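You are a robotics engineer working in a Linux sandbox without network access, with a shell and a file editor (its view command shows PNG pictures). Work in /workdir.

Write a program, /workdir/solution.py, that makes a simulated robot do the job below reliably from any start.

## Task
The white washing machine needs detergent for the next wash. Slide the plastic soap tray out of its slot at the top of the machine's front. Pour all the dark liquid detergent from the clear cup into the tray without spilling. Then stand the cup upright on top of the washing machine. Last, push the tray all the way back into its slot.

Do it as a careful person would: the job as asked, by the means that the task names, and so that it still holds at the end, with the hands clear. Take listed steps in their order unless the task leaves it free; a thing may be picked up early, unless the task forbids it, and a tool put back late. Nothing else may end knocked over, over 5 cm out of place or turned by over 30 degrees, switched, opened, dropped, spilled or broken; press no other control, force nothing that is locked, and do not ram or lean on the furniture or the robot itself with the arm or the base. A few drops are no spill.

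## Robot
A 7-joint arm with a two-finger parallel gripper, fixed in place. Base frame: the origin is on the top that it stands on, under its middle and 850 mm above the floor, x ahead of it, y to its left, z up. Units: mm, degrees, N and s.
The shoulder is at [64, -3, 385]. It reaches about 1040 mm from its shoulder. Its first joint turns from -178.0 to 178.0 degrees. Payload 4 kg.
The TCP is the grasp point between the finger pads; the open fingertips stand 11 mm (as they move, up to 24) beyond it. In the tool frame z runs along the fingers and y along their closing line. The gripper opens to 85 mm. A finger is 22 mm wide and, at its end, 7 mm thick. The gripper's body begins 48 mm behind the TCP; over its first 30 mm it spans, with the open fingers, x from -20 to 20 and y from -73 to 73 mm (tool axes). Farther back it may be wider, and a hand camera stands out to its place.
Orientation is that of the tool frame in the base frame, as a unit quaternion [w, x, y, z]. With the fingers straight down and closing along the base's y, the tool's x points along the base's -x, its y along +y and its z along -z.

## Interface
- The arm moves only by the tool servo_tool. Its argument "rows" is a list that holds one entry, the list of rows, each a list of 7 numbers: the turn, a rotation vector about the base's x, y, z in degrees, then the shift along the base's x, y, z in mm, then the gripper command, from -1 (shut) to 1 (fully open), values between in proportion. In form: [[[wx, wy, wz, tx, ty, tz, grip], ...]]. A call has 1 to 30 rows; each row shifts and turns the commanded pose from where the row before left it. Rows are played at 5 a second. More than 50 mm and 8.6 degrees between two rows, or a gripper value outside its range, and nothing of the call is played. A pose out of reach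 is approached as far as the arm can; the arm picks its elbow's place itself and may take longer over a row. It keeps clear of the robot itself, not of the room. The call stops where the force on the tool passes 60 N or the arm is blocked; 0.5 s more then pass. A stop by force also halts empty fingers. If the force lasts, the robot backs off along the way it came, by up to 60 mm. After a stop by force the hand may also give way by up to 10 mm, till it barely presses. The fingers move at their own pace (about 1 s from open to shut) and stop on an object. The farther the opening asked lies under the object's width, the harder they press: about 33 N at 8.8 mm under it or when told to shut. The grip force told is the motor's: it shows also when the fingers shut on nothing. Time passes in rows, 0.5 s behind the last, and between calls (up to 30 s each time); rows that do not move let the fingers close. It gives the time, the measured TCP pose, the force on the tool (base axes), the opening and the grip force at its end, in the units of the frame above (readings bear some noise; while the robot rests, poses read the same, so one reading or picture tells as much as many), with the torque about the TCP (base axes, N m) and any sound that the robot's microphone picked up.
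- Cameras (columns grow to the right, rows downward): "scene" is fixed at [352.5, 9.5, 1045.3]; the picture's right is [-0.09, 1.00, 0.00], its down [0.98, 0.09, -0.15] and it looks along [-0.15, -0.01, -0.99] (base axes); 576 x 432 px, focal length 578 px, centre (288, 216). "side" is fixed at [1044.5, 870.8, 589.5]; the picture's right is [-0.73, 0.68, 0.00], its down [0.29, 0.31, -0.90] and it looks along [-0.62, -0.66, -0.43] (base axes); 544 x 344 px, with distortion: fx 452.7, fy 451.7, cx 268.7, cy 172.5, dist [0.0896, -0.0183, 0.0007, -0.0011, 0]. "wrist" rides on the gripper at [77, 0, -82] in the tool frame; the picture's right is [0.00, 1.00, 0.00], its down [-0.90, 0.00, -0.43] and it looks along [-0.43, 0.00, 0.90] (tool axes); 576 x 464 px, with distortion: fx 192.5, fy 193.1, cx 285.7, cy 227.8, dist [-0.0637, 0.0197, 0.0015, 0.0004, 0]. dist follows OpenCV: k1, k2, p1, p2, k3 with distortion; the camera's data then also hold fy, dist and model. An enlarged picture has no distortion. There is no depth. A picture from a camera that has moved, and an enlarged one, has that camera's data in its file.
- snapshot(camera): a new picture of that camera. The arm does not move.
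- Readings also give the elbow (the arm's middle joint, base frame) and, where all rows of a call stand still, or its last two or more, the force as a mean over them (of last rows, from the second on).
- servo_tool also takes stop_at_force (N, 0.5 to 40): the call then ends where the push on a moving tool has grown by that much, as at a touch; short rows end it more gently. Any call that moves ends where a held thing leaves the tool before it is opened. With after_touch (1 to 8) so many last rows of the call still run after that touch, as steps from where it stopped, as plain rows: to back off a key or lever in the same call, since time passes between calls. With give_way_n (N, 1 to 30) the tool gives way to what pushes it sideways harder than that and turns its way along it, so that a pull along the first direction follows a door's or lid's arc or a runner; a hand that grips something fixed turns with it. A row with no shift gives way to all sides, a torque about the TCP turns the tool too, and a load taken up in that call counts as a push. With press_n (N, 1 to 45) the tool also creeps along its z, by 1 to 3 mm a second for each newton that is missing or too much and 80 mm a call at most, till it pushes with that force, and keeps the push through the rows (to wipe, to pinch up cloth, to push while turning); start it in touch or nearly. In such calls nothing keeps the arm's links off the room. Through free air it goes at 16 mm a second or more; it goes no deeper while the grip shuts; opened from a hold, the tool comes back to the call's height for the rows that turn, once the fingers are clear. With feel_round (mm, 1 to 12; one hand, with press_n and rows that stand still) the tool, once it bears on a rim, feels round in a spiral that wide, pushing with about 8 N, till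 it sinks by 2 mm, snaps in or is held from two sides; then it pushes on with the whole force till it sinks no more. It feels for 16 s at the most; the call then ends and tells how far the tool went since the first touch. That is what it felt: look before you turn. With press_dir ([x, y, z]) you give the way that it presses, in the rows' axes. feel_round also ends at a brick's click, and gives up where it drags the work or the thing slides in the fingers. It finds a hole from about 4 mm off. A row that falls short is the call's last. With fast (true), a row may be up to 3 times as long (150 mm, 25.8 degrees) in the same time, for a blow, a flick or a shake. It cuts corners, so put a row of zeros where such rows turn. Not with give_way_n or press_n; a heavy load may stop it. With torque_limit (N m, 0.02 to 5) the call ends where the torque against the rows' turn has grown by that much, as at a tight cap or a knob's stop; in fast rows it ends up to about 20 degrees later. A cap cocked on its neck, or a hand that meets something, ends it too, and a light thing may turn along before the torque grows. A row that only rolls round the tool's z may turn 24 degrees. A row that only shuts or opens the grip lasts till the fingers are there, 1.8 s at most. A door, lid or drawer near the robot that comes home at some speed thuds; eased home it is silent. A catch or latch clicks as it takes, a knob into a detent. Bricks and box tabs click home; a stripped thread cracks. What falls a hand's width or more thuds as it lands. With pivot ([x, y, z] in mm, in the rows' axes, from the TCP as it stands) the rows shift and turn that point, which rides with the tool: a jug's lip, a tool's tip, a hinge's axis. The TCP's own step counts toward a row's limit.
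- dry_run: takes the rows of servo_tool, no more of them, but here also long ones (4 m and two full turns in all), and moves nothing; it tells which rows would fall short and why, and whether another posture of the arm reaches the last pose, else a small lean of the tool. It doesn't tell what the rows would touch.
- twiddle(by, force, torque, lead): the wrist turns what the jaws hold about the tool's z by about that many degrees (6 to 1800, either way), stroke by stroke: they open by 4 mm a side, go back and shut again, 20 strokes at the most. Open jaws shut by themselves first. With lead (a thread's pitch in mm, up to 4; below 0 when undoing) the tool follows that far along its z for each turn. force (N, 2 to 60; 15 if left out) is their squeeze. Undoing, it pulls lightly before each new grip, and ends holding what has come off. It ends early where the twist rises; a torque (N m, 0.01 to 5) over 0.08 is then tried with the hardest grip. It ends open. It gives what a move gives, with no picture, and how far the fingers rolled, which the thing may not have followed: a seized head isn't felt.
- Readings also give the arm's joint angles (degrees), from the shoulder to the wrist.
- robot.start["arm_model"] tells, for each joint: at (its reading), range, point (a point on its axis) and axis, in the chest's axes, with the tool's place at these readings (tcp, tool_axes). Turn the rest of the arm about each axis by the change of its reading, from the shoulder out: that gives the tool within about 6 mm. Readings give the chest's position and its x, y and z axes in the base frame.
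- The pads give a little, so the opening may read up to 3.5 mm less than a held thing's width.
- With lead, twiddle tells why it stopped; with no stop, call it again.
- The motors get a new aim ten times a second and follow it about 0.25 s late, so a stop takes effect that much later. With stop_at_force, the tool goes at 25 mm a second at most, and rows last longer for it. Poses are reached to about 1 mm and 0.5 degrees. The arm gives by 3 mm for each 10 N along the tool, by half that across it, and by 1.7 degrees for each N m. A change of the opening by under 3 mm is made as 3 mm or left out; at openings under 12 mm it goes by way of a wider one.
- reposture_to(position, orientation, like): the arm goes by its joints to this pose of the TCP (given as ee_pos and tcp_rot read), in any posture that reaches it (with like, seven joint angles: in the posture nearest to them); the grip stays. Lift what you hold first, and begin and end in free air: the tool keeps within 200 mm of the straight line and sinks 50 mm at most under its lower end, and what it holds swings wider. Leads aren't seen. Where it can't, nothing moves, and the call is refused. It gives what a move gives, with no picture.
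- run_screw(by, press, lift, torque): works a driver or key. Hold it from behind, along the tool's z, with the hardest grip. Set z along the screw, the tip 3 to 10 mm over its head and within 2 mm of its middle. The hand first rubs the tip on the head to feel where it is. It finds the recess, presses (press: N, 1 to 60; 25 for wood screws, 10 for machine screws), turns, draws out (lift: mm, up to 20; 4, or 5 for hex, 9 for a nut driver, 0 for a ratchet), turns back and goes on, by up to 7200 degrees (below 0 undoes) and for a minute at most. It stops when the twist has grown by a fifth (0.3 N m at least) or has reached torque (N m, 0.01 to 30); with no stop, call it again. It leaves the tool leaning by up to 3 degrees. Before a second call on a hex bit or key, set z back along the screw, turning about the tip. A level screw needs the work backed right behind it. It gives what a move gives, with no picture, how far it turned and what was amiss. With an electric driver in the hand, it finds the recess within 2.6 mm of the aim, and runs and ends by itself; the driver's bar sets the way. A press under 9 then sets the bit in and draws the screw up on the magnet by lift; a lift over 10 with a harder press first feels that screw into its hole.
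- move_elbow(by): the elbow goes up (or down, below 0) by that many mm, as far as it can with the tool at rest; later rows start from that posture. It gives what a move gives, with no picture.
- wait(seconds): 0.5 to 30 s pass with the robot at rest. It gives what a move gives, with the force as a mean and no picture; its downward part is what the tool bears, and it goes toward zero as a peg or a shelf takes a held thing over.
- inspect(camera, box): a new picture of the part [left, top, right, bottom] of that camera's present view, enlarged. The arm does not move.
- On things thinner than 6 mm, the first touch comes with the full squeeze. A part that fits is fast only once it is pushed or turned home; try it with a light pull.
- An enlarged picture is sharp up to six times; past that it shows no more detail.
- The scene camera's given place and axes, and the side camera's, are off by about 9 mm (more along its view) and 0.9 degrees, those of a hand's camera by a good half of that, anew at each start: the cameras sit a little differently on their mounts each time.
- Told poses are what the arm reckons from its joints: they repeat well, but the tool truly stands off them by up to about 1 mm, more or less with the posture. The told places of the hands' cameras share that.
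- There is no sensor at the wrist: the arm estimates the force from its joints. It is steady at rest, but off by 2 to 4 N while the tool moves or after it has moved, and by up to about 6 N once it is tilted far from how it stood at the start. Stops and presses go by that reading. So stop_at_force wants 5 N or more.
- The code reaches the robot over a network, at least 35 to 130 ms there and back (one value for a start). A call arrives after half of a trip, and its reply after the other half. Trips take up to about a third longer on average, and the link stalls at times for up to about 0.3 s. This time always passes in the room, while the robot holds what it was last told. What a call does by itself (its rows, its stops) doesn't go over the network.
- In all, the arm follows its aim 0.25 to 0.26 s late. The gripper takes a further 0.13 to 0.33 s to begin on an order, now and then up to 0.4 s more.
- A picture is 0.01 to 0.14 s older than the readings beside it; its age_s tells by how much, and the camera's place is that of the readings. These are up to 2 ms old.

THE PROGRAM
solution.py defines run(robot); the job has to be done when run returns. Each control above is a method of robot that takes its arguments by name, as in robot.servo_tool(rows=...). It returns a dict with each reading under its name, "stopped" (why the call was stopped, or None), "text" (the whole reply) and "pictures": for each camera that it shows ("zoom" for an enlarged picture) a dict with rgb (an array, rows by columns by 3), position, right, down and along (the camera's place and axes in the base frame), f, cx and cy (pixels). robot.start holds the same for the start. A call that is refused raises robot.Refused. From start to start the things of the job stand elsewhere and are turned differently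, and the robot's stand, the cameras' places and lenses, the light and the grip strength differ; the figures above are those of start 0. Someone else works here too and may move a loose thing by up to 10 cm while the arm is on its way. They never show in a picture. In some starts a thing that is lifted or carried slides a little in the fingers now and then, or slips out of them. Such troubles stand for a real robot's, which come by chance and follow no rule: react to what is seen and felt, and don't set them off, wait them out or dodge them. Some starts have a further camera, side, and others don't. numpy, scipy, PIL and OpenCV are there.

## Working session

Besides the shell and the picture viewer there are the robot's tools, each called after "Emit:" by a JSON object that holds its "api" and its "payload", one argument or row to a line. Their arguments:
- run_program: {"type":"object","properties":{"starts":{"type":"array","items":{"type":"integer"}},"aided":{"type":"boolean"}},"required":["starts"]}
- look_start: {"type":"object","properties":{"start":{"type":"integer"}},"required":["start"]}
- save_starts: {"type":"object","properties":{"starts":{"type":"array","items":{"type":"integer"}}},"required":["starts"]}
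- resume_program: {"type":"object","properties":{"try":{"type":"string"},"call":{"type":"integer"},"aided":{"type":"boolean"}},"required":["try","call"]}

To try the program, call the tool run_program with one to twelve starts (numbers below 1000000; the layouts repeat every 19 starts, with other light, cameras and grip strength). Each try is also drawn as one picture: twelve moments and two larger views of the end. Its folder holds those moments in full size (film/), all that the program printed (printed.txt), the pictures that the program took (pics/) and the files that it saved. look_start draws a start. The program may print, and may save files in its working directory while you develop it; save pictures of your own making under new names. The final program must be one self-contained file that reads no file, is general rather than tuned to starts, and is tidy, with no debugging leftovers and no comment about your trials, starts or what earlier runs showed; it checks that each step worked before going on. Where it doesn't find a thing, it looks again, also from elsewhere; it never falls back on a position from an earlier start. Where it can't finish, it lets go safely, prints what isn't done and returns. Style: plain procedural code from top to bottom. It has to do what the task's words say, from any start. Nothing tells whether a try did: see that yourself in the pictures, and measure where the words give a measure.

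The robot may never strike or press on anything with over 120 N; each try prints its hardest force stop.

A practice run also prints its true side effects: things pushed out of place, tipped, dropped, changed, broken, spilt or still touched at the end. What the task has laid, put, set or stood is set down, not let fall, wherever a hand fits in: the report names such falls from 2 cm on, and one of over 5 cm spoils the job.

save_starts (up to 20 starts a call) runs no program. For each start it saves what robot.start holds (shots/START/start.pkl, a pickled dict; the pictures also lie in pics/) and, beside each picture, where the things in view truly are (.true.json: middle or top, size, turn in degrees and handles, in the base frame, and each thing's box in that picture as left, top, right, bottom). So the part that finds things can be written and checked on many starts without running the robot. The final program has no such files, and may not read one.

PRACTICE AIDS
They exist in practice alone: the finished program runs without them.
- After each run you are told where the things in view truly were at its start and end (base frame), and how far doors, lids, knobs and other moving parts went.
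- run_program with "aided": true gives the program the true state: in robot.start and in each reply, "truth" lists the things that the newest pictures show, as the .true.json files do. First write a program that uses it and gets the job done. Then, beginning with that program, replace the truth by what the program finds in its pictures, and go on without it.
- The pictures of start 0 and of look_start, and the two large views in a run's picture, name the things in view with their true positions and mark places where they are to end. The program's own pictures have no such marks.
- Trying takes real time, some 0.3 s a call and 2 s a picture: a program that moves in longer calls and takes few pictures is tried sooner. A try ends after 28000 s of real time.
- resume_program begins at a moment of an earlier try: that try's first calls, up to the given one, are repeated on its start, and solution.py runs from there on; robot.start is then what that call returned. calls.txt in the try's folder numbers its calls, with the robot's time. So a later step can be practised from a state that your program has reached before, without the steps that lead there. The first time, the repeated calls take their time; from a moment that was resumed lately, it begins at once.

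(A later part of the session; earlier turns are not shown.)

Emit:
{"api": "run_program", "payload": {
  "starts": [0,5,11,18,12,9],
  "aided": true
}}

```text
start 0: the program ran to its end; ended at 213 s after 84 calls; force stops 0; side effects: none; picture: runs/009_start0/film.png
truly, at the start (base frame, mm): apron washer soap drawer middle [366.0, 93.0, -80.0], slid to 0.0 (shut 0.0, open 200.0); blending cup middle [440.0, -266.0, 48.0], turned -2.0 degrees; apron washer top top [180.0, -105.0, 0.0], turned 180.0 degrees; apron washer program dial middle [185.0, 184.0, -73.0], turned to -0.0 degrees (shut 0.0, open 315.0); apron dryer start button middle [545.0, 196.0, -89.0], slid to -0.0 (shut 0.0, open 2.0)
truly, at the end (base frame, mm): apron washer soap drawer middle [366.0, 93.0, -80.0], slid to 0.0 (shut 0.0, open 200.0); blending cup middle [206.0, -105.0, 48.0], turned -47.0 degrees; apron washer top top [180.0, -105.0, 0.0], turned 180.0 degrees; apron washer program dial middle [185.0, 184.0, -73.0], turned to -0.0 degrees (shut 0.0, open 315.0); apron dryer start button middle [545.0, 196.0, -89.0], slid to -0.0 (shut 0.0, open 2.0); apron dryer power button middle [650.0, 196.0, -89.0], slid to -0.0 (shut 0.0, open 2.0); apron washer power button middle [30.0, 176.0, -89.0], slid to -0.0 (shut 0.0, open 2.0)
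truly, parts that move: apron washer soap drawer slides from 0 (shut) to 200 (open) mm: 0 at the start, 0 to 200 on the way, 0 at the end; apron washer program dial turns from 0 (shut) to 315 (open) degrees: -0 at the start, -0 to -0 on the way, -0 at the end; apron dryer start button slides from 0 (shut) to 2 (open) mm: -0 at the start, -0 to -0 on the way, -0 at the end; apron dryer power button slides from 0 (shut) to 2 (open) mm: -0 at the start, -0 to -0 on the way, -0 at the end; apron washer power button slides from 0 (shut) to 2 (open) mm: -0 at the start, -0 to -0 on the way, -0 at the end; apron dryer program dial turns from 0 (shut) to 315 (open) degrees: -0 at the start, -0 to -0 on the way, -0 at the end; apron washer start button slides from 0 (shut) to 2 (open) mm: -0 at the start, -0 to -0 on the way, -0 at the end; apron washer door turns from 0 (shut) to 130 (open) degrees: 0 at the start, 0 to 0 on the way, 0 at the end
  
 158.2 run/stand_cup servo p[210.2, -98.1, 88.4] F[1.1, -3.8, 4.6] w68.1/29.5 q[20, 74, -5, 117, -142, -64, -10]   
place [{'name': 'blending cup', 'centre': [206.0, -106.0, 92.0], 'size': [80.0, 78.0, 95.0], 'yaw': -47.0, 'tilt': 3, 'foot_top_z': [42.0, 142.0]}]
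 165.0 run/stand_cup servo p[210.5, -98.6, 45.3] F[0.2, -3.3, 9.1] w68.1/29.7 q[20, 80, -4, 112, -142, -63, -12]   
 167.2 back_off/set_opening servo p[210.5, -98.7, 45.2] F[-0.6, -4.2, 4.7] w84.9/0.0 q[20, 81, -4, 112, -142, -63, -12]   
 171.0 stand_cup/back_off servo p[245.6, -42.9, 184.5] F[0.1, -4.7, 3.3] w84.9/0.1 q[21, 60, -11, 113, -150, -81, -4]   
place [{'name': 'blending cup', 'centre': [206.0, -105.0, 48.0], 'size': [80.0, 78.0, 95.0], 'yaw': -47.0, 'tilt': 0, 'foot_top_z': [0.0, 95.0]}]
 173.5 push_tray_home/set_opening servo p[245.6, -42.9, 184.2] F[0.4, -4.7, 3.4] w0.0/27.1 q[21, 60, -11, 113, -150, -82, -4]   
 176.8 push_tray_home/go_to_best repos p[505.7, 241.7, 317.2] F[2.5, -2.8, -0.6] w0.0/26.2 q[38, 22, -14, 117, -106, -42, 6] dev 0   
 179.8 push_tray_home/go_to_best repos p[449.1, 587.3, 262.4] F[2.5, 0.9, -0.7] w0.0/26.4 q[48, 40, -9, 96, -65, 0, 12] dev 4   
 182.9 push_tray_home/go_to_best repos p[286.4, 588.2, 88.9] F[-1.4, -0.5, 2.1] w0.0/26.5 q[59, 59, -5, 75, -17, 40, 11] dev 0   
 185.9 push_tray_home/go_to_best repos p[363.9, 424.0, 31.8] F[1.4, -5.3, 0.6] w0.0/26.4 q[70, 78, 0, 54, 27, 81, 14] dev 1   
 186.7 shut_tray/push_tray_home servo p[363.8, 423.9, 31.5] F[1.1, -5.2, 0.6] w0.0/26.6 q[70, 78, 0, 54, 27, 81, 13]   
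 190.1 shut_tray/push_tray_home servo p[363.2, 423.3, -39.2] F[1.9, -5.2, 0.7] w0.0/26.5 q[70, 86, 0, 48, 27, 79, 12]   
 196.7 shut_tray/push_tray_home servo p[363.4, 273.6, -38.7] F[0.6, -3.5, 0.0] w0.0/26.9 q[66, 75, 4, 86, 33, 52, 2]   
 199.7 shut_tray/push_tray_home servo p[363.6, 214.0, -38.9] F[0.1, -2.4, 0.7] w0.0/25.8 q[66, 73, 7, 97, 36, 42, -1]   
 204.6 shut_tray/push_tray_home servo p[363.4, 196.5, -37.7] F[-0.1, -1.9, 1.0] w0.0/26.8 q[66, 72, 9, 103, 39, 36, -3] stopped in row 20: the force on the tool changed by as much as was ask {'heard': 'click'} 
 206.8 shut_tray/push_tray_home servo p[363.4, 235.1, 32.6] F[0.4, -4.2, -0.5] w0.0/26.6 q[65, 64, 5, 98, 35, 50, 3]   
 210.1 go_over_tray/go_to_best repos p[370.2, 219.7, 175.2] F[-1.2, -1.6, -0.3] w0.0/27.3 q[33, 30, -2, 117, 3, 33, 52] dev 1   
 212.7 go_over_tray/set_opening servo p[370.3, 220.1, 174.8] F[-1.3, -0.8, 1.1] w84.9/0.1 q[33, 30, -3, 117, 2, 33, 53]   
tray out 0.0

start 5: the program ran to its end; ended at 206 s after 86 calls; force stops 0; side effects: none; picture: runs/009_start5/film.png
truly, at the start (base frame, mm): apron washer soap drawer middle [534.0, -143.0, -80.0], slid to 0.0 (shut 0.0, open 200.0); blending cup middle [523.0, -168.0, 48.0], turned 13.0 degrees; apron washer top top [720.0, 55.0, 0.0], turned 0.0 degrees; apron dryer start button middle [355.0, -246.0, -89.0], slid to -0.0 (shut 0.0, open 2.0); apron dryer power button middle [250.0, -246.0, -89.0], slid to -0.0 (shut 0.0, open 2.0)
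truly, at the end (base frame, mm): apron washer soap drawer middle [534.0, -143.0, -80.0], slid to 0.0 (shut 0.0, open 200.0); blending cup middle [751.0, 53.0, 48.0], turned -8.0 degrees; apron washer top top [720.0, 55.0, 0.0], turned 0.0 degrees; apron washer program dial middle [715.0, -235.0, -73.0], turned to -0.0 degrees (shut 0.0, open 315.0); apron dryer start button middle [355.0, -246.0, -89.0], slid to -0.0 (shut 0.0, open 2.0); apron dryer power button middle [250.0, -246.0, -89.0], slid to -0.0 (shut 0.0, open 2.0); apron washer power button middle [870.0, -227.0, -89.0], slid to -0.0 (shut 0.0, open 2.0)
truly, parts that move: apron washer soap drawer slides from 0 (shut) to 200 (open) mm: 0 at the start, 0 to 200 on the way, 0 at the end; apron dryer start button slides from 0 (shut) to 2 (open) mm: -0 at the start, -0 to -0 on the way, -0 at the end; apron dryer power button slides from 0 (shut) to 2 (open) mm: -0 at the start, -0 to -0 on the way, -0 at the end; apron washer program dial turns from 0 (shut) to 315 (open) degrees: -0 at the start, -0 to -0 on the way, -0 at the end; apron washer power button slides from 0 (shut) to 2 (open) mm: -0 at the start, -0 to -0 on the way, -0 at the end; apron dryer program dial turns from 0 (shut) to 315 (open) degrees: -0 at the start, -0 to -0 on the way, -0 at the end; apron washer door turns from 0 (shut) to 130 (open) degrees: 0 at the start, 0 to 0 on the way, 0 at the end; apron washer start button slides from 0 (shut) to 2 (open) mm: -0 at the start, -0 to -0 on the way, -0 at the end
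78.0], 'size': [80.0, 78.0, 95.0], 'yaw': -8.0, 'tilt': 1, 'foot_top_z': [30.0, 126.0]}]
 159.8 run/stand_cup servo p[746.2, 52.0, 59.4] F[-2.3, 0.5, 0.8] w72.6/23.7 q[-11, 81, -20, 105, 5, -73, 21] stopped in row 24: the force on the tool changed by as much as was ask  
 161.4 back_off/set_opening servo p[746.2, 51.9, 59.4] F[-2.9, -0.1, -0.9] w85.1/0.0 q[-11, 81, -20, 105, 5, -73, 21]   
 165.0 stand_cup/back_off servo p[679.3, 46.6, 184.3] F[-3.9, -1.4, -0.9] w85.1/0.1 q[-14, 64, -23, 126, 0, -77, 22]   
place [{'name': 'blending cup', 'centre': [751.0, 53.0, 48.0], 'size': [80.0, 78.0, 95.0], 'yaw': -8.0, 'tilt': 0, 'foot_top_z': [0.0, 95.0]}]
 167.5 push_tray_home/set_opening servo p[679.4, 46.8, 184.5] F[-3.9, -1.4, -0.9] w0.0/12.6 q[-14, 64, -23, 126, 0, -77, 22]   
 170.0 push_tray_home/go_to_best repos p[760.4, -231.6, 171.7] F[-1.8, 0.0, -0.1] w0.0/13.1 q[-28, 60, -18, 102, -16, -45, 18] dev 0   
 172.4 push_tray_home/go_to_best repos p[750.6, -480.6, 254.0] F[-0.7, -0.3, -2.4] w0.0/13.6 q[-41, 56, -12, 77, -29, -13, 12] dev 3   
 175.3 push_tray_home/go_to_best repos p[646.9, -509.3, 90.1] F[-2.8, -0.6, -0.5] w0.0/13.5 q[-52, 68, -7, 61, -36, 28, 0] dev 1   
 178.1 push_tray_home/go_to_best repos p[517.2, -470.7, 33.2] F[0.1, -0.4, -1.1] w0.0/12.9 q[-64, 80, -1, 46, -41, 70, -14] dev 1   
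 178.9 shut_tray/push_tray_home servo p[518.7, -470.1, 33.0] F[-0.8, -0.5, -0.7] w0.0/13.2 q[-64, 81, -1, 45, -40, 70, -14]   
 182.3 shut_tray/push_tray_home servo p[518.6, -469.9, -36.8] F[-1.2, -0.3, 0.8] w0.0/13.3 q[-64, 89, -2, 38, -41, 69, -13]   
 188.9 shut_tray/push_tray_home servo p[518.7, -320.2, -36.8] F[-0.4, -2.7, -1.2] w0.0/13.1 q[-61, 77, -9, 79, -50, 42, 4]   
 191.9 shut_tray/push_tray_home servo p[518.6, -260.1, -37.3] F[-0.1, -3.6, -0.5] w0.0/13.4 q[-61, 76, -15, 90, -54, 32, 10]   
 196.5 shut_tray/push_tray_home servo p[518.3, -243.3, -36.3] F[2.1, -24.5, -4.0] w0.0/13.7 q[-63, 75, -20, 95, -59, 23, 16]  {'heard': 'click'} 
 199.1 shut_tray/push_tray_home servo p[518.5, -283.3, 33.9] F[-1.0, -0.6, -0.2] w0.0/12.5 q[-60, 67, -11, 90, -51, 40, 3]   
 201.9 go_over_tray/go_to_best repos p[573.0, -297.2, 30.6] F[-0.8, 0.2, 0.4] w0.0/13.3 q[-42, 64, -6, 79, -22, 37, -37] dev 1   
 203.8 go_over_tray/go_to_best repos p[529.6, -270.1, 175.6] F[-1.1, -1.2, -0.2] w0.0/12.9 q[-29, 45, 2, 84, -2, 51, -59] dev 2   
 206.2 go_over_tray/set_opening servo p[529.7, -269.8, 174.9] F[-0.8, 0.1, -0.3] w85.1/0.0 q[-29, 45, 2, 84, -2, 51, -59]   
tray out 0.0

start 11: the program crashed; ended at 103 s after 60 calls; force stops 0; side effects: none; picture: runs/009_start11/film.png
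truly, at the start (base frame, mm): apron washer soap drawer middle [193.0, 324.0, -80.0], slid to 0.0 (shut 0.0, open 200.0); blending cup middle [301.0, 165.0, 48.0], turned 97.0 degrees; apron washer top top [202.0, 53.0, 0.0], turned -135.0 degrees; apron washer program dial middle [0.0, 261.0, -73.0], turned to -0.0 degrees (shut 0.0, open 315.0); apron dryer start button middle [247.0, 524.0, -89.0], slid to -0.0 (shut 0.0, open 2.0)
truly, at the end (base frame, mm): apron washer soap drawer middle [178.0, 339.0, -80.0], slid to 21.4 (shut 0.0, open 200.0); blending cup middle [301.0, 165.0, 48.0], turned 97.0 degrees; apron washer top top [202.0, 53.0, 0.0], turned -135.0 degrees; apron washer program dial middle [0.0, 261.0, -73.0], turned to -0.0 degrees (shut 0.0, open 315.0); apron dryer start button middle [247.0, 524.0, -89.0], slid to -0.0 (shut 0.0, open 2.0); apron dryer power button middle [321.0, 598.0, -89.0], slid to -0.0 (shut 0.0, open 2.0); sponge middle [173.0, -39.0, 16.0]; apron washer power button middle [-103.0, 146.0, -89.0], slid to -0.0 (shut 0.0, open 2.0)
truly, parts that move: apron washer soap drawer slides from 0 (shut) to 200 (open) mm: 0 at the start, 0 to 21.4 on the way, 21.4 at the end; apron washer program dial turns from 0 (shut) to 315 (open) degrees: -0 at the start, -0 to -0 on the way, -0 at the end; apron dryer start button slides from 0 (shut) to 2 (open) mm: -0 at the start, -0 to -0 on the way, -0 at the end; apron washer power button slides from 0 (shut) to 2 (open) mm: -0 at the start, -0 to -0 on the way, -0 at the end; apron dryer power button slides from 0 (shut) to 2 (open) mm: -0 at the start, -0 to -0 on the way, -0 at the end; apron washer door turns from 0 (shut) to 130 (open) degrees: 0 at the start, 0 to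 0 on the way, 0 at the end; apron washer start button slides from 0 (shut) to 2 (open) mm: -0 at the start, -0 to -0 on the way, -0 at the end; apron dryer program dial turns from 0 (shut) to 315 (open) degrees: -0 at the start, -0 to -0 on the way, -0 at the end
66, 77, 98, 78]   
  84.6 pull_handle/PULLTEST servo p[101.3, 400.7, -81.8] F[1.1, 0.6, -0.5] w28.8/26.0 q[94, 100, -38, 65, 77, 98, 78]   
  85.7 pull_handle/PULLTEST servo p[101.2, 400.9, -82.0] F[3.0, -2.8, -0.9] w28.8/25.4 q[94, 100, -38, 65, 77, 99, 79]   
  86.7 pull_handle/PULLTEST servo p[101.0, 401.1, -82.1] F[6.4, -5.2, -0.4] w28.8/25.9 q[94, 100, -38, 64, 77, 99, 80]   
  87.7 pull_handle/PULLTEST servo p[101.0, 401.2, -82.2] F[8.0, -6.7, 0.2] w28.8/25.9 q[94, 100, -38, 64, 77, 99, 80]   
  88.7 pull_handle/PULLTEST servo p[93.9, 408.1, -81.7] F[1.9, 0.7, -1.8] w28.4/25.4 q[95, 100, -38, 62, 77, 99, 80]   
CATCH [6, 9, 13, 16, 6] grip 25.4 lean 34.0
  89.9 open_tray/pull_handle servo p[85.4, 416.3, -81.6] F[1.6, 0.4, -1.6] w28.4/25.3 q[96, 101, -38, 60, 76, 100, 82]   
  91.5 pull_handle/set_opening servo p[84.5, 417.9, -80.7] F[0.2, 5.5, -1.9] w45.2/0.1 q[96, 100, -38, 60, 76, 100, 82]   
  92.9 open_tray/pull_handle servo p[56.2, 428.8, -62.7] F[-0.6, 3.8, -0.9] w45.2/0.1 q[100, 99, -39, 56, 74, 102, 84]   
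  95.8 go_over_tray/go_to_best repos p[90.4, 503.3, 144.8] F[1.3, 2.1, -1.0] w45.2/0.1 q[77, 58, -31, 75, 35, 74, 83] dev 0   
  98.8 go_over_tray/go_to_best repos p[177.3, 345.9, 174.8] F[0.3, 1.7, 0.5] w45.2/0.0 q[68, 29, -3, 120, 3, 31, 61] dev 2   
 100.8 go_over_tray/set_opening servo p[177.1, 346.4, 174.9] F[0.2, 1.1, 0.3] w85.2/0.0 q[68, 29, -3, 120, 3, 31, 61]   
tray out 21.4
 102.9 pull_handle/set_opening servo p[177.1, 346.4, 174.8] F[0.0, 0.7, 0.6] w45.2/0.0 q[68, 29, -3, 120, 3, 31, 61]   
Traceback (most recent call last):
  File "solution.py", line 723, in run
    _run(_Log(robot))
    ~~~~^^^^^^^^^^^^^
  File "solution.py", line 679, in run
    open_tray(job)
    ~~~~~~~~~^^^^^
  File "solution.py", line 477, in open_tray
    pull_handle(job)
    ~~~~~~~~~~~^^^^^
  File "solution.py", line 412, in pull_handle
    corners, tools = go_to_best(job, postures(job, paths, costs, hand_spheres(45, False), [THINGS_ON_TOP]), paths)
                     ~~~~~~~~~~^^^^^^^^^^^^^^^^^^^^^^^^^^^^^^^^^^^^^^^^^^^^^^^^^^^^^^^^^^^^^^^^^^^^^^^^^^^^^^^^^^^
  File "solution.py", line 338, in go_to_best
    raise RuntimeError("the arm has no clear way to where it must work")
RuntimeError: the arm has no clear way to where it must work

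start 18: the program ran to its end; ended at 221 s after 87 calls; force stops 0; side effects: none; picture: runs/009_start18/film.png
truly, at the start (base frame, mm): apron washer soap drawer middle [534.0, -93.0, -80.0], slid to 0.0 (shut 0.0, open 200.0); blending cup middle [895.0, -33.0, 48.0], turned -84.0 degrees; apron washer top top [720.0, 105.0, 0.0], turned 0.0 degrees
truly, at the end (base frame, mm): apron washer soap drawer middle [534.0, -93.0, -80.0], slid to 0.0 (shut 0.0, open 200.0); blending cup middle [751.0, 105.0, 48.0], turned -69.0 degrees; apron washer top top [720.0, 105.0, 0.0], turned 0.0 degrees; apron washer program dial middle [715.0, -184.0, -73.0], turned to -0.0 degrees (shut 0.0, open 315.0); apron dryer start button middle [355.0, -196.0, -89.0], slid to -0.0 (shut 0.0, open 2.0); apron dryer power button middle [250.0, -196.0, -89.0], slid to -0.0 (shut 0.0, open 2.0); apron washer power button middle [870.0, -176.0, -89.0], slid to -0.0 (shut 0.0, open 2.0)
truly, parts that move: apron washer soap drawer slides from 0 (shut) to 200 (open) mm: 0 at the start, 0 to 200 on the way, 0 at the end; apron dryer start button slides from 0 (shut) to 2 (open) mm: -0 at the start, -0 to -0 on the way, -0 at the end; apron washer program dial turns from 0 (shut) to 315 (open) degrees: -0 at the start, -0 to -0 on the way, -0 at the end; apron dryer power button slides from 0 (shut) to 2 (open) mm: -0 at the start, -0 to -0 on the way, -0 at the end; apron washer power button slides from 0 (shut) to 2 (open) mm: -0 at the start, -0 to -0 on the way, -0 at the end; apron washer start button slides from 0 (shut) to 2 (open) mm: -0 at the start, -0 to -0 on the way, -0 at the end; apron washer door turns from 0 (shut) to 130 (open) degrees: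 0 at the start, 0 to 0 on the way, 0 at the end; apron dryer program dial turns from 0 (shut) to 315 (open) degrees: -0 at the start, -0 to -0 on the way, -0 at the end
0, 94.0], 'size': [80.0, 78.0, 95.0], 'yaw': -68.0, 'tilt': 4, 'foot_top_z': [42.0, 145.0]}]
 173.2 run/stand_cup servo p[745.5, 103.9, 47.1] F[-6.3, -4.2, 3.0] w68.5/22.8 q[0, 80, -10, 103, 3, -72, 11] stopped in row 30: the force on the tool changed by as much as was ask  
 175.5 back_off/set_opening servo p[745.6, 104.2, 48.1] F[-6.1, -6.2, -0.9] w85.2/0.0 q[1, 80, -10, 103, 2, -72, 11]   
 179.2 stand_cup/back_off servo p[680.4, 94.1, 186.0] F[-4.6, -5.3, 0.0] w85.2/0.0 q[-1, 59, -13, 125, -2, -73, 12]   
place [{'name': 'blending cup', 'centre': [751.0, 105.0, 48.0], 'size': [80.0, 78.0, 95.0], 'yaw': -69.0, 'tilt': 0, 'foot_top_z': [0.0, 95.0]}]
 182.1 push_tray_home/set_opening servo p[680.7, 94.1, 186.1] F[-4.8, -5.2, -0.3] w0.0/22.6 q[-1, 59, -13, 125, -2, -73, 12]   
 184.6 push_tray_home/go_to_best repos p[777.1, -177.1, 178.6] F[-7.3, -6.0, -1.3] w0.0/22.6 q[-18, 57, -10, 101, -17, -40, 9] dev 1   
 187.0 push_tray_home/go_to_best repos p[780.0, -418.9, 248.2] F[-4.1, -4.9, -1.8] w0.0/22.4 q[-35, 55, -8, 77, -30, -8, 5] dev 3   
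 190.0 push_tray_home/go_to_best repos p[662.8, -451.8, 77.1] F[-4.3, -3.5, 0.1] w0.0/22.7 q[-50, 69, -7, 62, -35, 33, -6] dev 2   
 192.8 push_tray_home/go_to_best repos p[518.0, -422.7, 30.5] F[-6.4, -4.6, -0.3] w0.0/22.4 q[-64, 82, -4, 47, -41, 75, -18] dev 1   
 193.6 shut_tray/push_tray_home servo p[517.9, -422.4, 28.7] F[-3.4, -3.3, -1.1] w0.0/22.8 q[-64, 83, -4, 46, -41, 76, -18]   
 196.9 shut_tray/push_tray_home servo p[517.6, -422.2, -41.5] F[-3.0, -1.6, 0.7] w0.0/22.9 q[-64, 92, -4, 37, -41, 75, -17]   
 203.5 shut_tray/push_tray_home servo p[517.7, -273.0, -41.7] F[-2.1, -4.8, -0.7] w0.0/22.2 q[-62, 81, -11, 78, -48, 48, -1]   
 206.4 shut_tray/push_tray_home servo p[517.8, -212.8, -41.5] F[-3.8, -3.0, -1.5] w0.0/22.0 q[-62, 80, -16, 88, -52, 38, 6]   
 211.0 shut_tray/push_tray_home servo p[517.1, -195.2, -40.7] F[-6.0, -26.7, 1.6] w0.0/22.3 q[-63, 79, -20, 94, -56, 31, 10]  {'heard': 'click'} 
 213.5 shut_tray/push_tray_home servo p[516.3, -234.7, 27.8] F[-4.1, -3.0, 0.2] w0.0/22.8 q[-62, 71, -14, 90, -50, 44, 0]   
 215.8 go_over_tray/go_to_best repos p[414.8, -305.9, 99.2] F[-0.4, -0.7, 0.2] w0.0/22.6 q[-47, 49, 4, 96, -22, 43, -22] dev 0   
 218.6 go_over_tray/go_to_best repos p[530.6, -220.4, 175.2] F[-1.3, -0.7, 1.2] w0.0/22.5 q[-24, 43, 2, 89, -3, 48, -62] dev 2   
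 221.0 go_over_tray/set_opening servo p[529.9, -219.9, 175.0] F[-0.8, 0.0, 1.8] w85.2/0.0 q[-23, 43, 3, 89, -2, 48, -63]   
tray out 0.0

start 12: the program ran to its end; ended at 228 s after 89 calls; force stops 0; side effects: none; picture: runs/009_start12/film.png
truly, at the start (base frame, mm): apron washer soap drawer middle [444.0, 312.0, -80.0], slid to 0.0 (shut 0.0, open 200.0); blending cup middle [185.0, 519.0, 48.0], turned -162.0 degrees; apron washer top top [435.0, 583.0, 0.0], turned 45.0 degrees; apron dryer start button middle [390.0, 112.0, -89.0], slid to -0.0 (shut 0.0, open 2.0); apron washer program dial middle [636.0, 375.0, -73.0], turned to -0.0 degrees (shut 0.0, open 315.0); apron dryer power button middle [316.0, 38.0, -89.0], slid to -0.0 (shut 0.0, open 2.0)
truly, at the end (base frame, mm): apron washer soap drawer middle [444.0, 312.0, -80.0], slid to 0.0 (shut 0.0, open 200.0); blending cup middle [461.0, 605.0, 48.0], turned 134.0 degrees; apron washer top top [435.0, 583.0, 0.0], turned 45.0 degrees; apron washer program dial middle [636.0, 375.0, -73.0], turned to -0.0 degrees (shut 0.0, open 315.0); apron dryer start button middle [390.0, 112.0, -89.0], slid to -0.0 (shut 0.0, open 2.0); apron dryer power button middle [316.0, 38.0, -89.0], slid to -0.0 (shut 0.0, open 2.0); apron washer power button middle [740.0, 491.0, -89.0], slid to -0.0 (shut 0.0, open 2.0)
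truly, parts that move: apron washer soap drawer slides from 0 (shut) to 200 (open) mm: 0 at the start, 0 to 200 on the way, 0 at the end; apron dryer start button slides from 0 (shut) to 2 (open) mm: -0 at the start, -0 to -0 on the way, -0 at the end; apron washer program dial turns from 0 (shut) to 315 (open) degrees: -0 at the start, -0 to -0 on the way, -0 at the end; apron dryer power button slides from 0 (shut) to 2 (open) mm: -0 at the start, -0 to -0 on the way, -0 at the end; apron washer power button slides from 0 (shut) to 2 (open) mm: -0 at the start, -0 to -0 on the way, -0 at the end; apron washer door turns from 0 (shut) to 130 (open) degrees: 0 at the start, 0 to 0 on the way, 0 at the end; apron washer start button slides from 0 (shut) to 2 (open) mm: -0 at the start, -0 to -0 on the way, -0 at the end; apron dryer program dial turns from 0 (shut) to 315 (open) degrees: -0 at the start, -0 to -0 on the way, -0 at the end
ame': 'blending cup', 'centre': [461.0, 606.0, 85.0], 'size': [80.0, 78.0, 95.0], 'yaw': 134.0, 'tilt': 2, 'foot_top_z': [36.0, 134.0]}]
 178.0 run/stand_cup servo p[458.1, 601.2, 53.4] F[-0.2, -1.3, 3.8] w69.5/22.3 q[43, 81, -18, 98, 4, -67, 19] stopped in row 28: the force on the tool changed by as much as was ask  
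 179.6 back_off/set_opening servo p[457.7, 600.8, 53.4] F[0.5, -1.2, 2.5] w85.2/0.0 q[43, 81, -18, 98, 4, -67, 19]   
 183.5 stand_cup/back_off servo p[420.5, 544.8, 184.4] F[0.3, -0.5, 1.4] w85.2/0.1 q[41, 62, -21, 120, -1, -70, 20]   
place [{'name': 'blending cup', 'centre': [461.0, 605.0, 48.0], 'size': [80.0, 78.0, 95.0], 'yaw': 134.0, 'tilt': 0, 'foot_top_z': [0.0, 95.0]}]
 186.1 push_tray_home/set_opening servo p[420.4, 544.7, 184.0] F[0.2, -0.9, 1.2] w0.0/21.2 q[41, 62, -21, 120, -1, -70, 20]   
 188.7 push_tray_home/go_to_best repos p[678.8, 407.5, 172.9] F[-0.5, 1.4, 1.1] w0.0/20.7 q[26, 58, -16, 100, -18, -40, 16] dev 1   
 191.9 push_tray_home/go_to_best repos p[843.1, 233.9, 236.4] F[-0.3, 0.9, 1.4] w0.0/21.0 q[11, 54, -10, 80, -33, -10, 12] dev 2   
 195.5 push_tray_home/go_to_best repos p[777.9, 133.7, 72.1] F[1.2, 1.0, 1.0] w0.0/20.6 q[-3, 67, -7, 68, -40, 30, -1] dev 2   
 198.3 push_tray_home/go_to_best repos p[665.2, 67.7, 30.3] F[0.6, -1.0, 0.9] w0.0/21.2 q[-15, 79, -1, 57, -48, 69, -13] dev 1   
 199.2 shut_tray/push_tray_home servo p[665.5, 67.7, 28.8] F[0.9, -0.1, 0.7] w0.0/20.7 q[-15, 79, -1, 57, -48, 70, -13]   
 202.6 shut_tray/push_tray_home servo p[665.1, 67.3, -41.3] F[2.5, 0.8, 1.1] w0.0/21.1 q[-15, 88, 0, 50, -49, 69, -11]   
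 209.2 shut_tray/push_tray_home servo p[559.8, 172.7, -41.2] F[3.7, -1.2, 1.7] w0.0/21.3 q[-12, 79, -9, 83, -58, 46, 6]   
 212.3 shut_tray/push_tray_home servo p[518.4, 214.0, -40.9] F[2.6, -2.8, 1.8] w0.0/20.5 q[-11, 79, -14, 92, -64, 36, 13]   
 216.9 shut_tray/push_tray_home servo p[503.6, 227.8, -40.0] F[15.7, -16.5, 3.4] w0.0/20.6 q[-12, 78, -18, 98, -70, 30, 20]  {'heard': 'click'} 
 219.5 shut_tray/push_tray_home servo p[533.6, 197.5, 29.8] F[0.6, 0.1, 0.7] w0.0/20.7 q[-11, 69, -11, 95, -61, 42, 6]   
 222.0 go_over_tray/go_to_best repos p[519.4, 79.4, 100.4] F[2.1, -1.4, 0.3] w0.0/21.3 q[5, 49, 7, 99, -29, 42, -20] dev 0   
 225.3 go_over_tray/go_to_best repos p[530.6, 219.4, 175.5] F[1.8, -0.3, 0.7] w0.0/20.7 q[29, 43, 6, 89, -6, 48, -65] dev 1   
 227.7 go_over_tray/set_opening servo p[530.5, 219.2, 175.1] F[1.8, -0.2, 0.7] w85.2/0.0 q[29, 43, 6, 89, -6, 48, -65]   
tray out 0.0

start 9: the program ran to its end; ended at 215 s after 88 calls; force stops 0; side effects: none; picture: runs/009_start9/film.png
truly, at the start (base frame, mm): apron washer soap drawer middle [408.0, 348.0, -80.0], slid to 0.0 (shut 0.0, open 200.0); blending cup middle [589.0, 649.0, 48.0], turned 126.0 degrees; apron washer top top [399.0, 619.0, 0.0], turned 45.0 degrees; apron dryer start button middle [354.0, 148.0, -89.0], slid to -0.0 (shut 0.0, open 2.0); apron washer program dial middle [601.0, 411.0, -73.0], turned to -0.0 degrees (shut 0.0, open 315.0); apron dryer power button middle [280.0, 73.0, -89.0], slid to -0.0 (shut 0.0, open 2.0)
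truly, at the end (base frame, mm): apron washer soap drawer middle [408.0, 348.0, -80.0], slid to 0.0 (shut 0.0, open 200.0); blending cup middle [421.0, 641.0, 48.0], turned 120.0 degrees; apron washer top top [399.0, 619.0, 0.0], turned 45.0 degrees; apron washer program dial middle [601.0, 411.0, -73.0], turned to -0.0 degrees (shut 0.0, open 315.0); apron dryer start button middle [354.0, 148.0, -89.0], slid to -0.0 (shut 0.0, open 2.0); apron dryer power button middle [280.0, 73.0, -89.0], slid to -0.0 (shut 0.0, open 2.0); apron washer power button middle [704.0, 526.0, -89.0], slid to -0.0 (shut 0.0, open 2.0)
truly, parts that move: apron washer soap drawer slides from 0 (shut) to 200 (open) mm: 0 at the start, 0 to 200 on the way, 0 at the end; apron dryer start button slides from 0 (shut) to 2 (open) mm: -0 at the start, -0 to -0 on the way, -0 at the end; apron washer program dial turns from 0 (shut) to 315 (open) degrees: -0 at the start, -0 to -0 on the way, -0 at the end; apron dryer power button slides from 0 (shut) to 2 (open) mm: -0 at the start, -0 to -0 on the way, -0 at the end; apron washer power button slides from 0 (shut) to 2 (open) mm: -0 at the start, -0 to -0 on the way, -0 at the end; apron washer start button slides from 0 (shut) to 2 (open) mm: -0 at the start, -0 to -0 on the way, -0 at the end; apron dryer program dial turns from 0 (shut) to 315 (open) degrees: -0 at the start, -0 to -0 on the way, -0 at the end; apron washer door turns from 0 (shut) to 130 (open) degrees: 0 at the start, 0 to 0 on the way, 0 at the end
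: 'blending cup', 'centre': [421.0, 640.0, 77.0], 'size': [80.0, 78.0, 95.0], 'yaw': 120.0, 'tilt': 0, 'foot_top_z': [29.0, 125.0]}]
 169.6 run/stand_cup servo p[418.9, 635.8, 60.4] F[1.8, -3.4, 0.7] w72.0/28.8 q[50, 79, -15, 97, 2, -65, 16] stopped in row 23: the force on the tool changed by as much as was ask  
 171.1 back_off/set_opening servo p[418.9, 635.8, 60.4] F[1.9, -3.4, -0.3] w85.2/0.1 q[50, 79, -15, 97, 2, -65, 16]   
 174.7 stand_cup/back_off servo p[385.8, 577.6, 185.2] F[2.5, -1.5, -1.0] w85.2/0.1 q[48, 61, -18, 119, -2, -68, 16]   
place [{'name': 'blending cup', 'centre': [421.0, 641.0, 48.0], 'size': [80.0, 78.0, 95.0], 'yaw': 120.0, 'tilt': 0, 'foot_top_z': [0.0, 95.0]}]
 177.1 push_tray_home/set_opening servo p[385.8, 577.7, 185.1] F[2.4, -1.5, -1.1] w0.0/24.7 q[48, 61, -18, 119, -2, -68, 16]   
 179.6 push_tray_home/go_to_best repos p[645.6, 480.1, 188.0] F[2.1, -1.1, -1.3] w0.0/24.4 q[32, 57, -14, 97, -16, -37, 12] dev 0   
 181.9 push_tray_home/go_to_best repos p[825.0, 332.0, 264.4] F[2.0, -0.7, -1.9] w0.0/24.9 q[18, 54, -9, 76, -28, -6, 4] dev 2   
 184.7 push_tray_home/go_to_best repos p[764.5, 208.4, 86.6] F[2.0, -0.7, -0.4] w0.0/25.6 q[6, 66, -4, 64, -34, 35, -9] dev 1   
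 187.5 push_tray_home/go_to_best repos p[633.6, 105.9, 30.9] F[1.9, -0.4, -1.9] w0.0/25.3 q[-7, 78, 0, 52, -36, 76, -26] dev 1   
 188.3 shut_tray/push_tray_home servo p[635.3, 106.1, 32.4] F[1.6, -1.3, -1.0] w0.0/25.3 q[-7, 78, 0, 51, -36, 76, -26]   
 191.6 shut_tray/push_tray_home servo p[634.8, 106.8, -38.0] F[2.0, -1.4, 0.3] w0.0/24.6 q[-7, 87, 0, 46, -36, 73, -24]   
 198.2 shut_tray/push_tray_home servo p[529.6, 211.6, -37.7] F[2.3, -3.3, -2.3] w0.0/25.2 q[0, 77, -5, 78, -45, 50, -14]   
 201.1 shut_tray/push_tray_home servo p[488.0, 253.8, -38.0] F[1.6, -2.4, -0.8] w0.0/24.8 q[2, 75, -9, 87, -48, 42, -12]   
 205.7 shut_tray/push_tray_home servo p[474.5, 267.0, -37.1] F[14.9, -19.6, 0.5] w0.0/25.6 q[3, 74, -11, 91, -51, 36, -10]  {'heard': 'click'} 
 208.2 shut_tray/push_tray_home servo p[505.2, 236.7, 33.3] F[1.4, -1.3, -2.1] w0.0/25.1 q[2, 67, -6, 88, -45, 49, -17]   
 211.0 go_over_tray/go_to_best repos p[547.4, 270.3, 32.7] F[0.3, 0.2, -0.8] w0.0/24.8 q[17, 62, -6, 82, -16, 39, -56] dev 1   
 212.8 go_over_tray/go_to_best repos p[494.8, 255.3, 175.4] F[2.0, 0.4, -1.2] w0.0/24.9 q[29, 41, -3, 92, 2, 46, -77] dev 1   
 215.2 go_over_tray/set_opening servo p[494.9, 254.7, 174.9] F[1.5, 0.0, -0.2] w85.2/0.1 q[28, 41, -3, 93, 2, 46, -77]   
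tray out 0.0
```

```bash
cd /workdir; grep -h -E "CATCH|tray out|REFUSED|Error" runs/0{09,1?}_*/printed.txt | tr '\n' ';'
```

```text
tray out 0.0;CATCH [5, 5, -2, 2, 3] grip 33.3 lean 14.0;tray out 73.2;tray out 199.9;tray out 0.0;tray out 0.0;CATCH [4, 4, 4, 9, 13, 16] grip 19.2 lean 34.0;tray out 0.0;CATCH [4, 8, 13, 8, 11] grip 20.6 lean 34.0;tray out 0.0;CATCH [6, 9, 13, 16, 6] grip 25.4 lean 34.0;tray out 21.4;    raise RuntimeError("the arm has no clear way to where it must work");RuntimeError: the arm has no clear way to where it must work;tray out 0.0;CATCH [3, 7, 10, 12, 0] grip 25.7 lean 14.0;tray out 73.3;tray out 199.9;tray out 0.0;tray out 0.0;CATCH [6, 9, 10, 8] grip 27.7 lean 14.0;tray out 73.9;tray out 200.0;tray out 0.0;tray out 0.0;CATCH [5, 8, 10, 12, 0] grip 24.6 lean 23.0;tray out 72.4;tray out 199.9;tray out 0.0;tray out 0.0;CATCH [3, 5, 2, 5, 6] grip 30.6 lean 4.0;tray out 74.6;tray out 200.0;tray out 0.0;grep: runs/01?_*/printed.txt: No such file or directory
```

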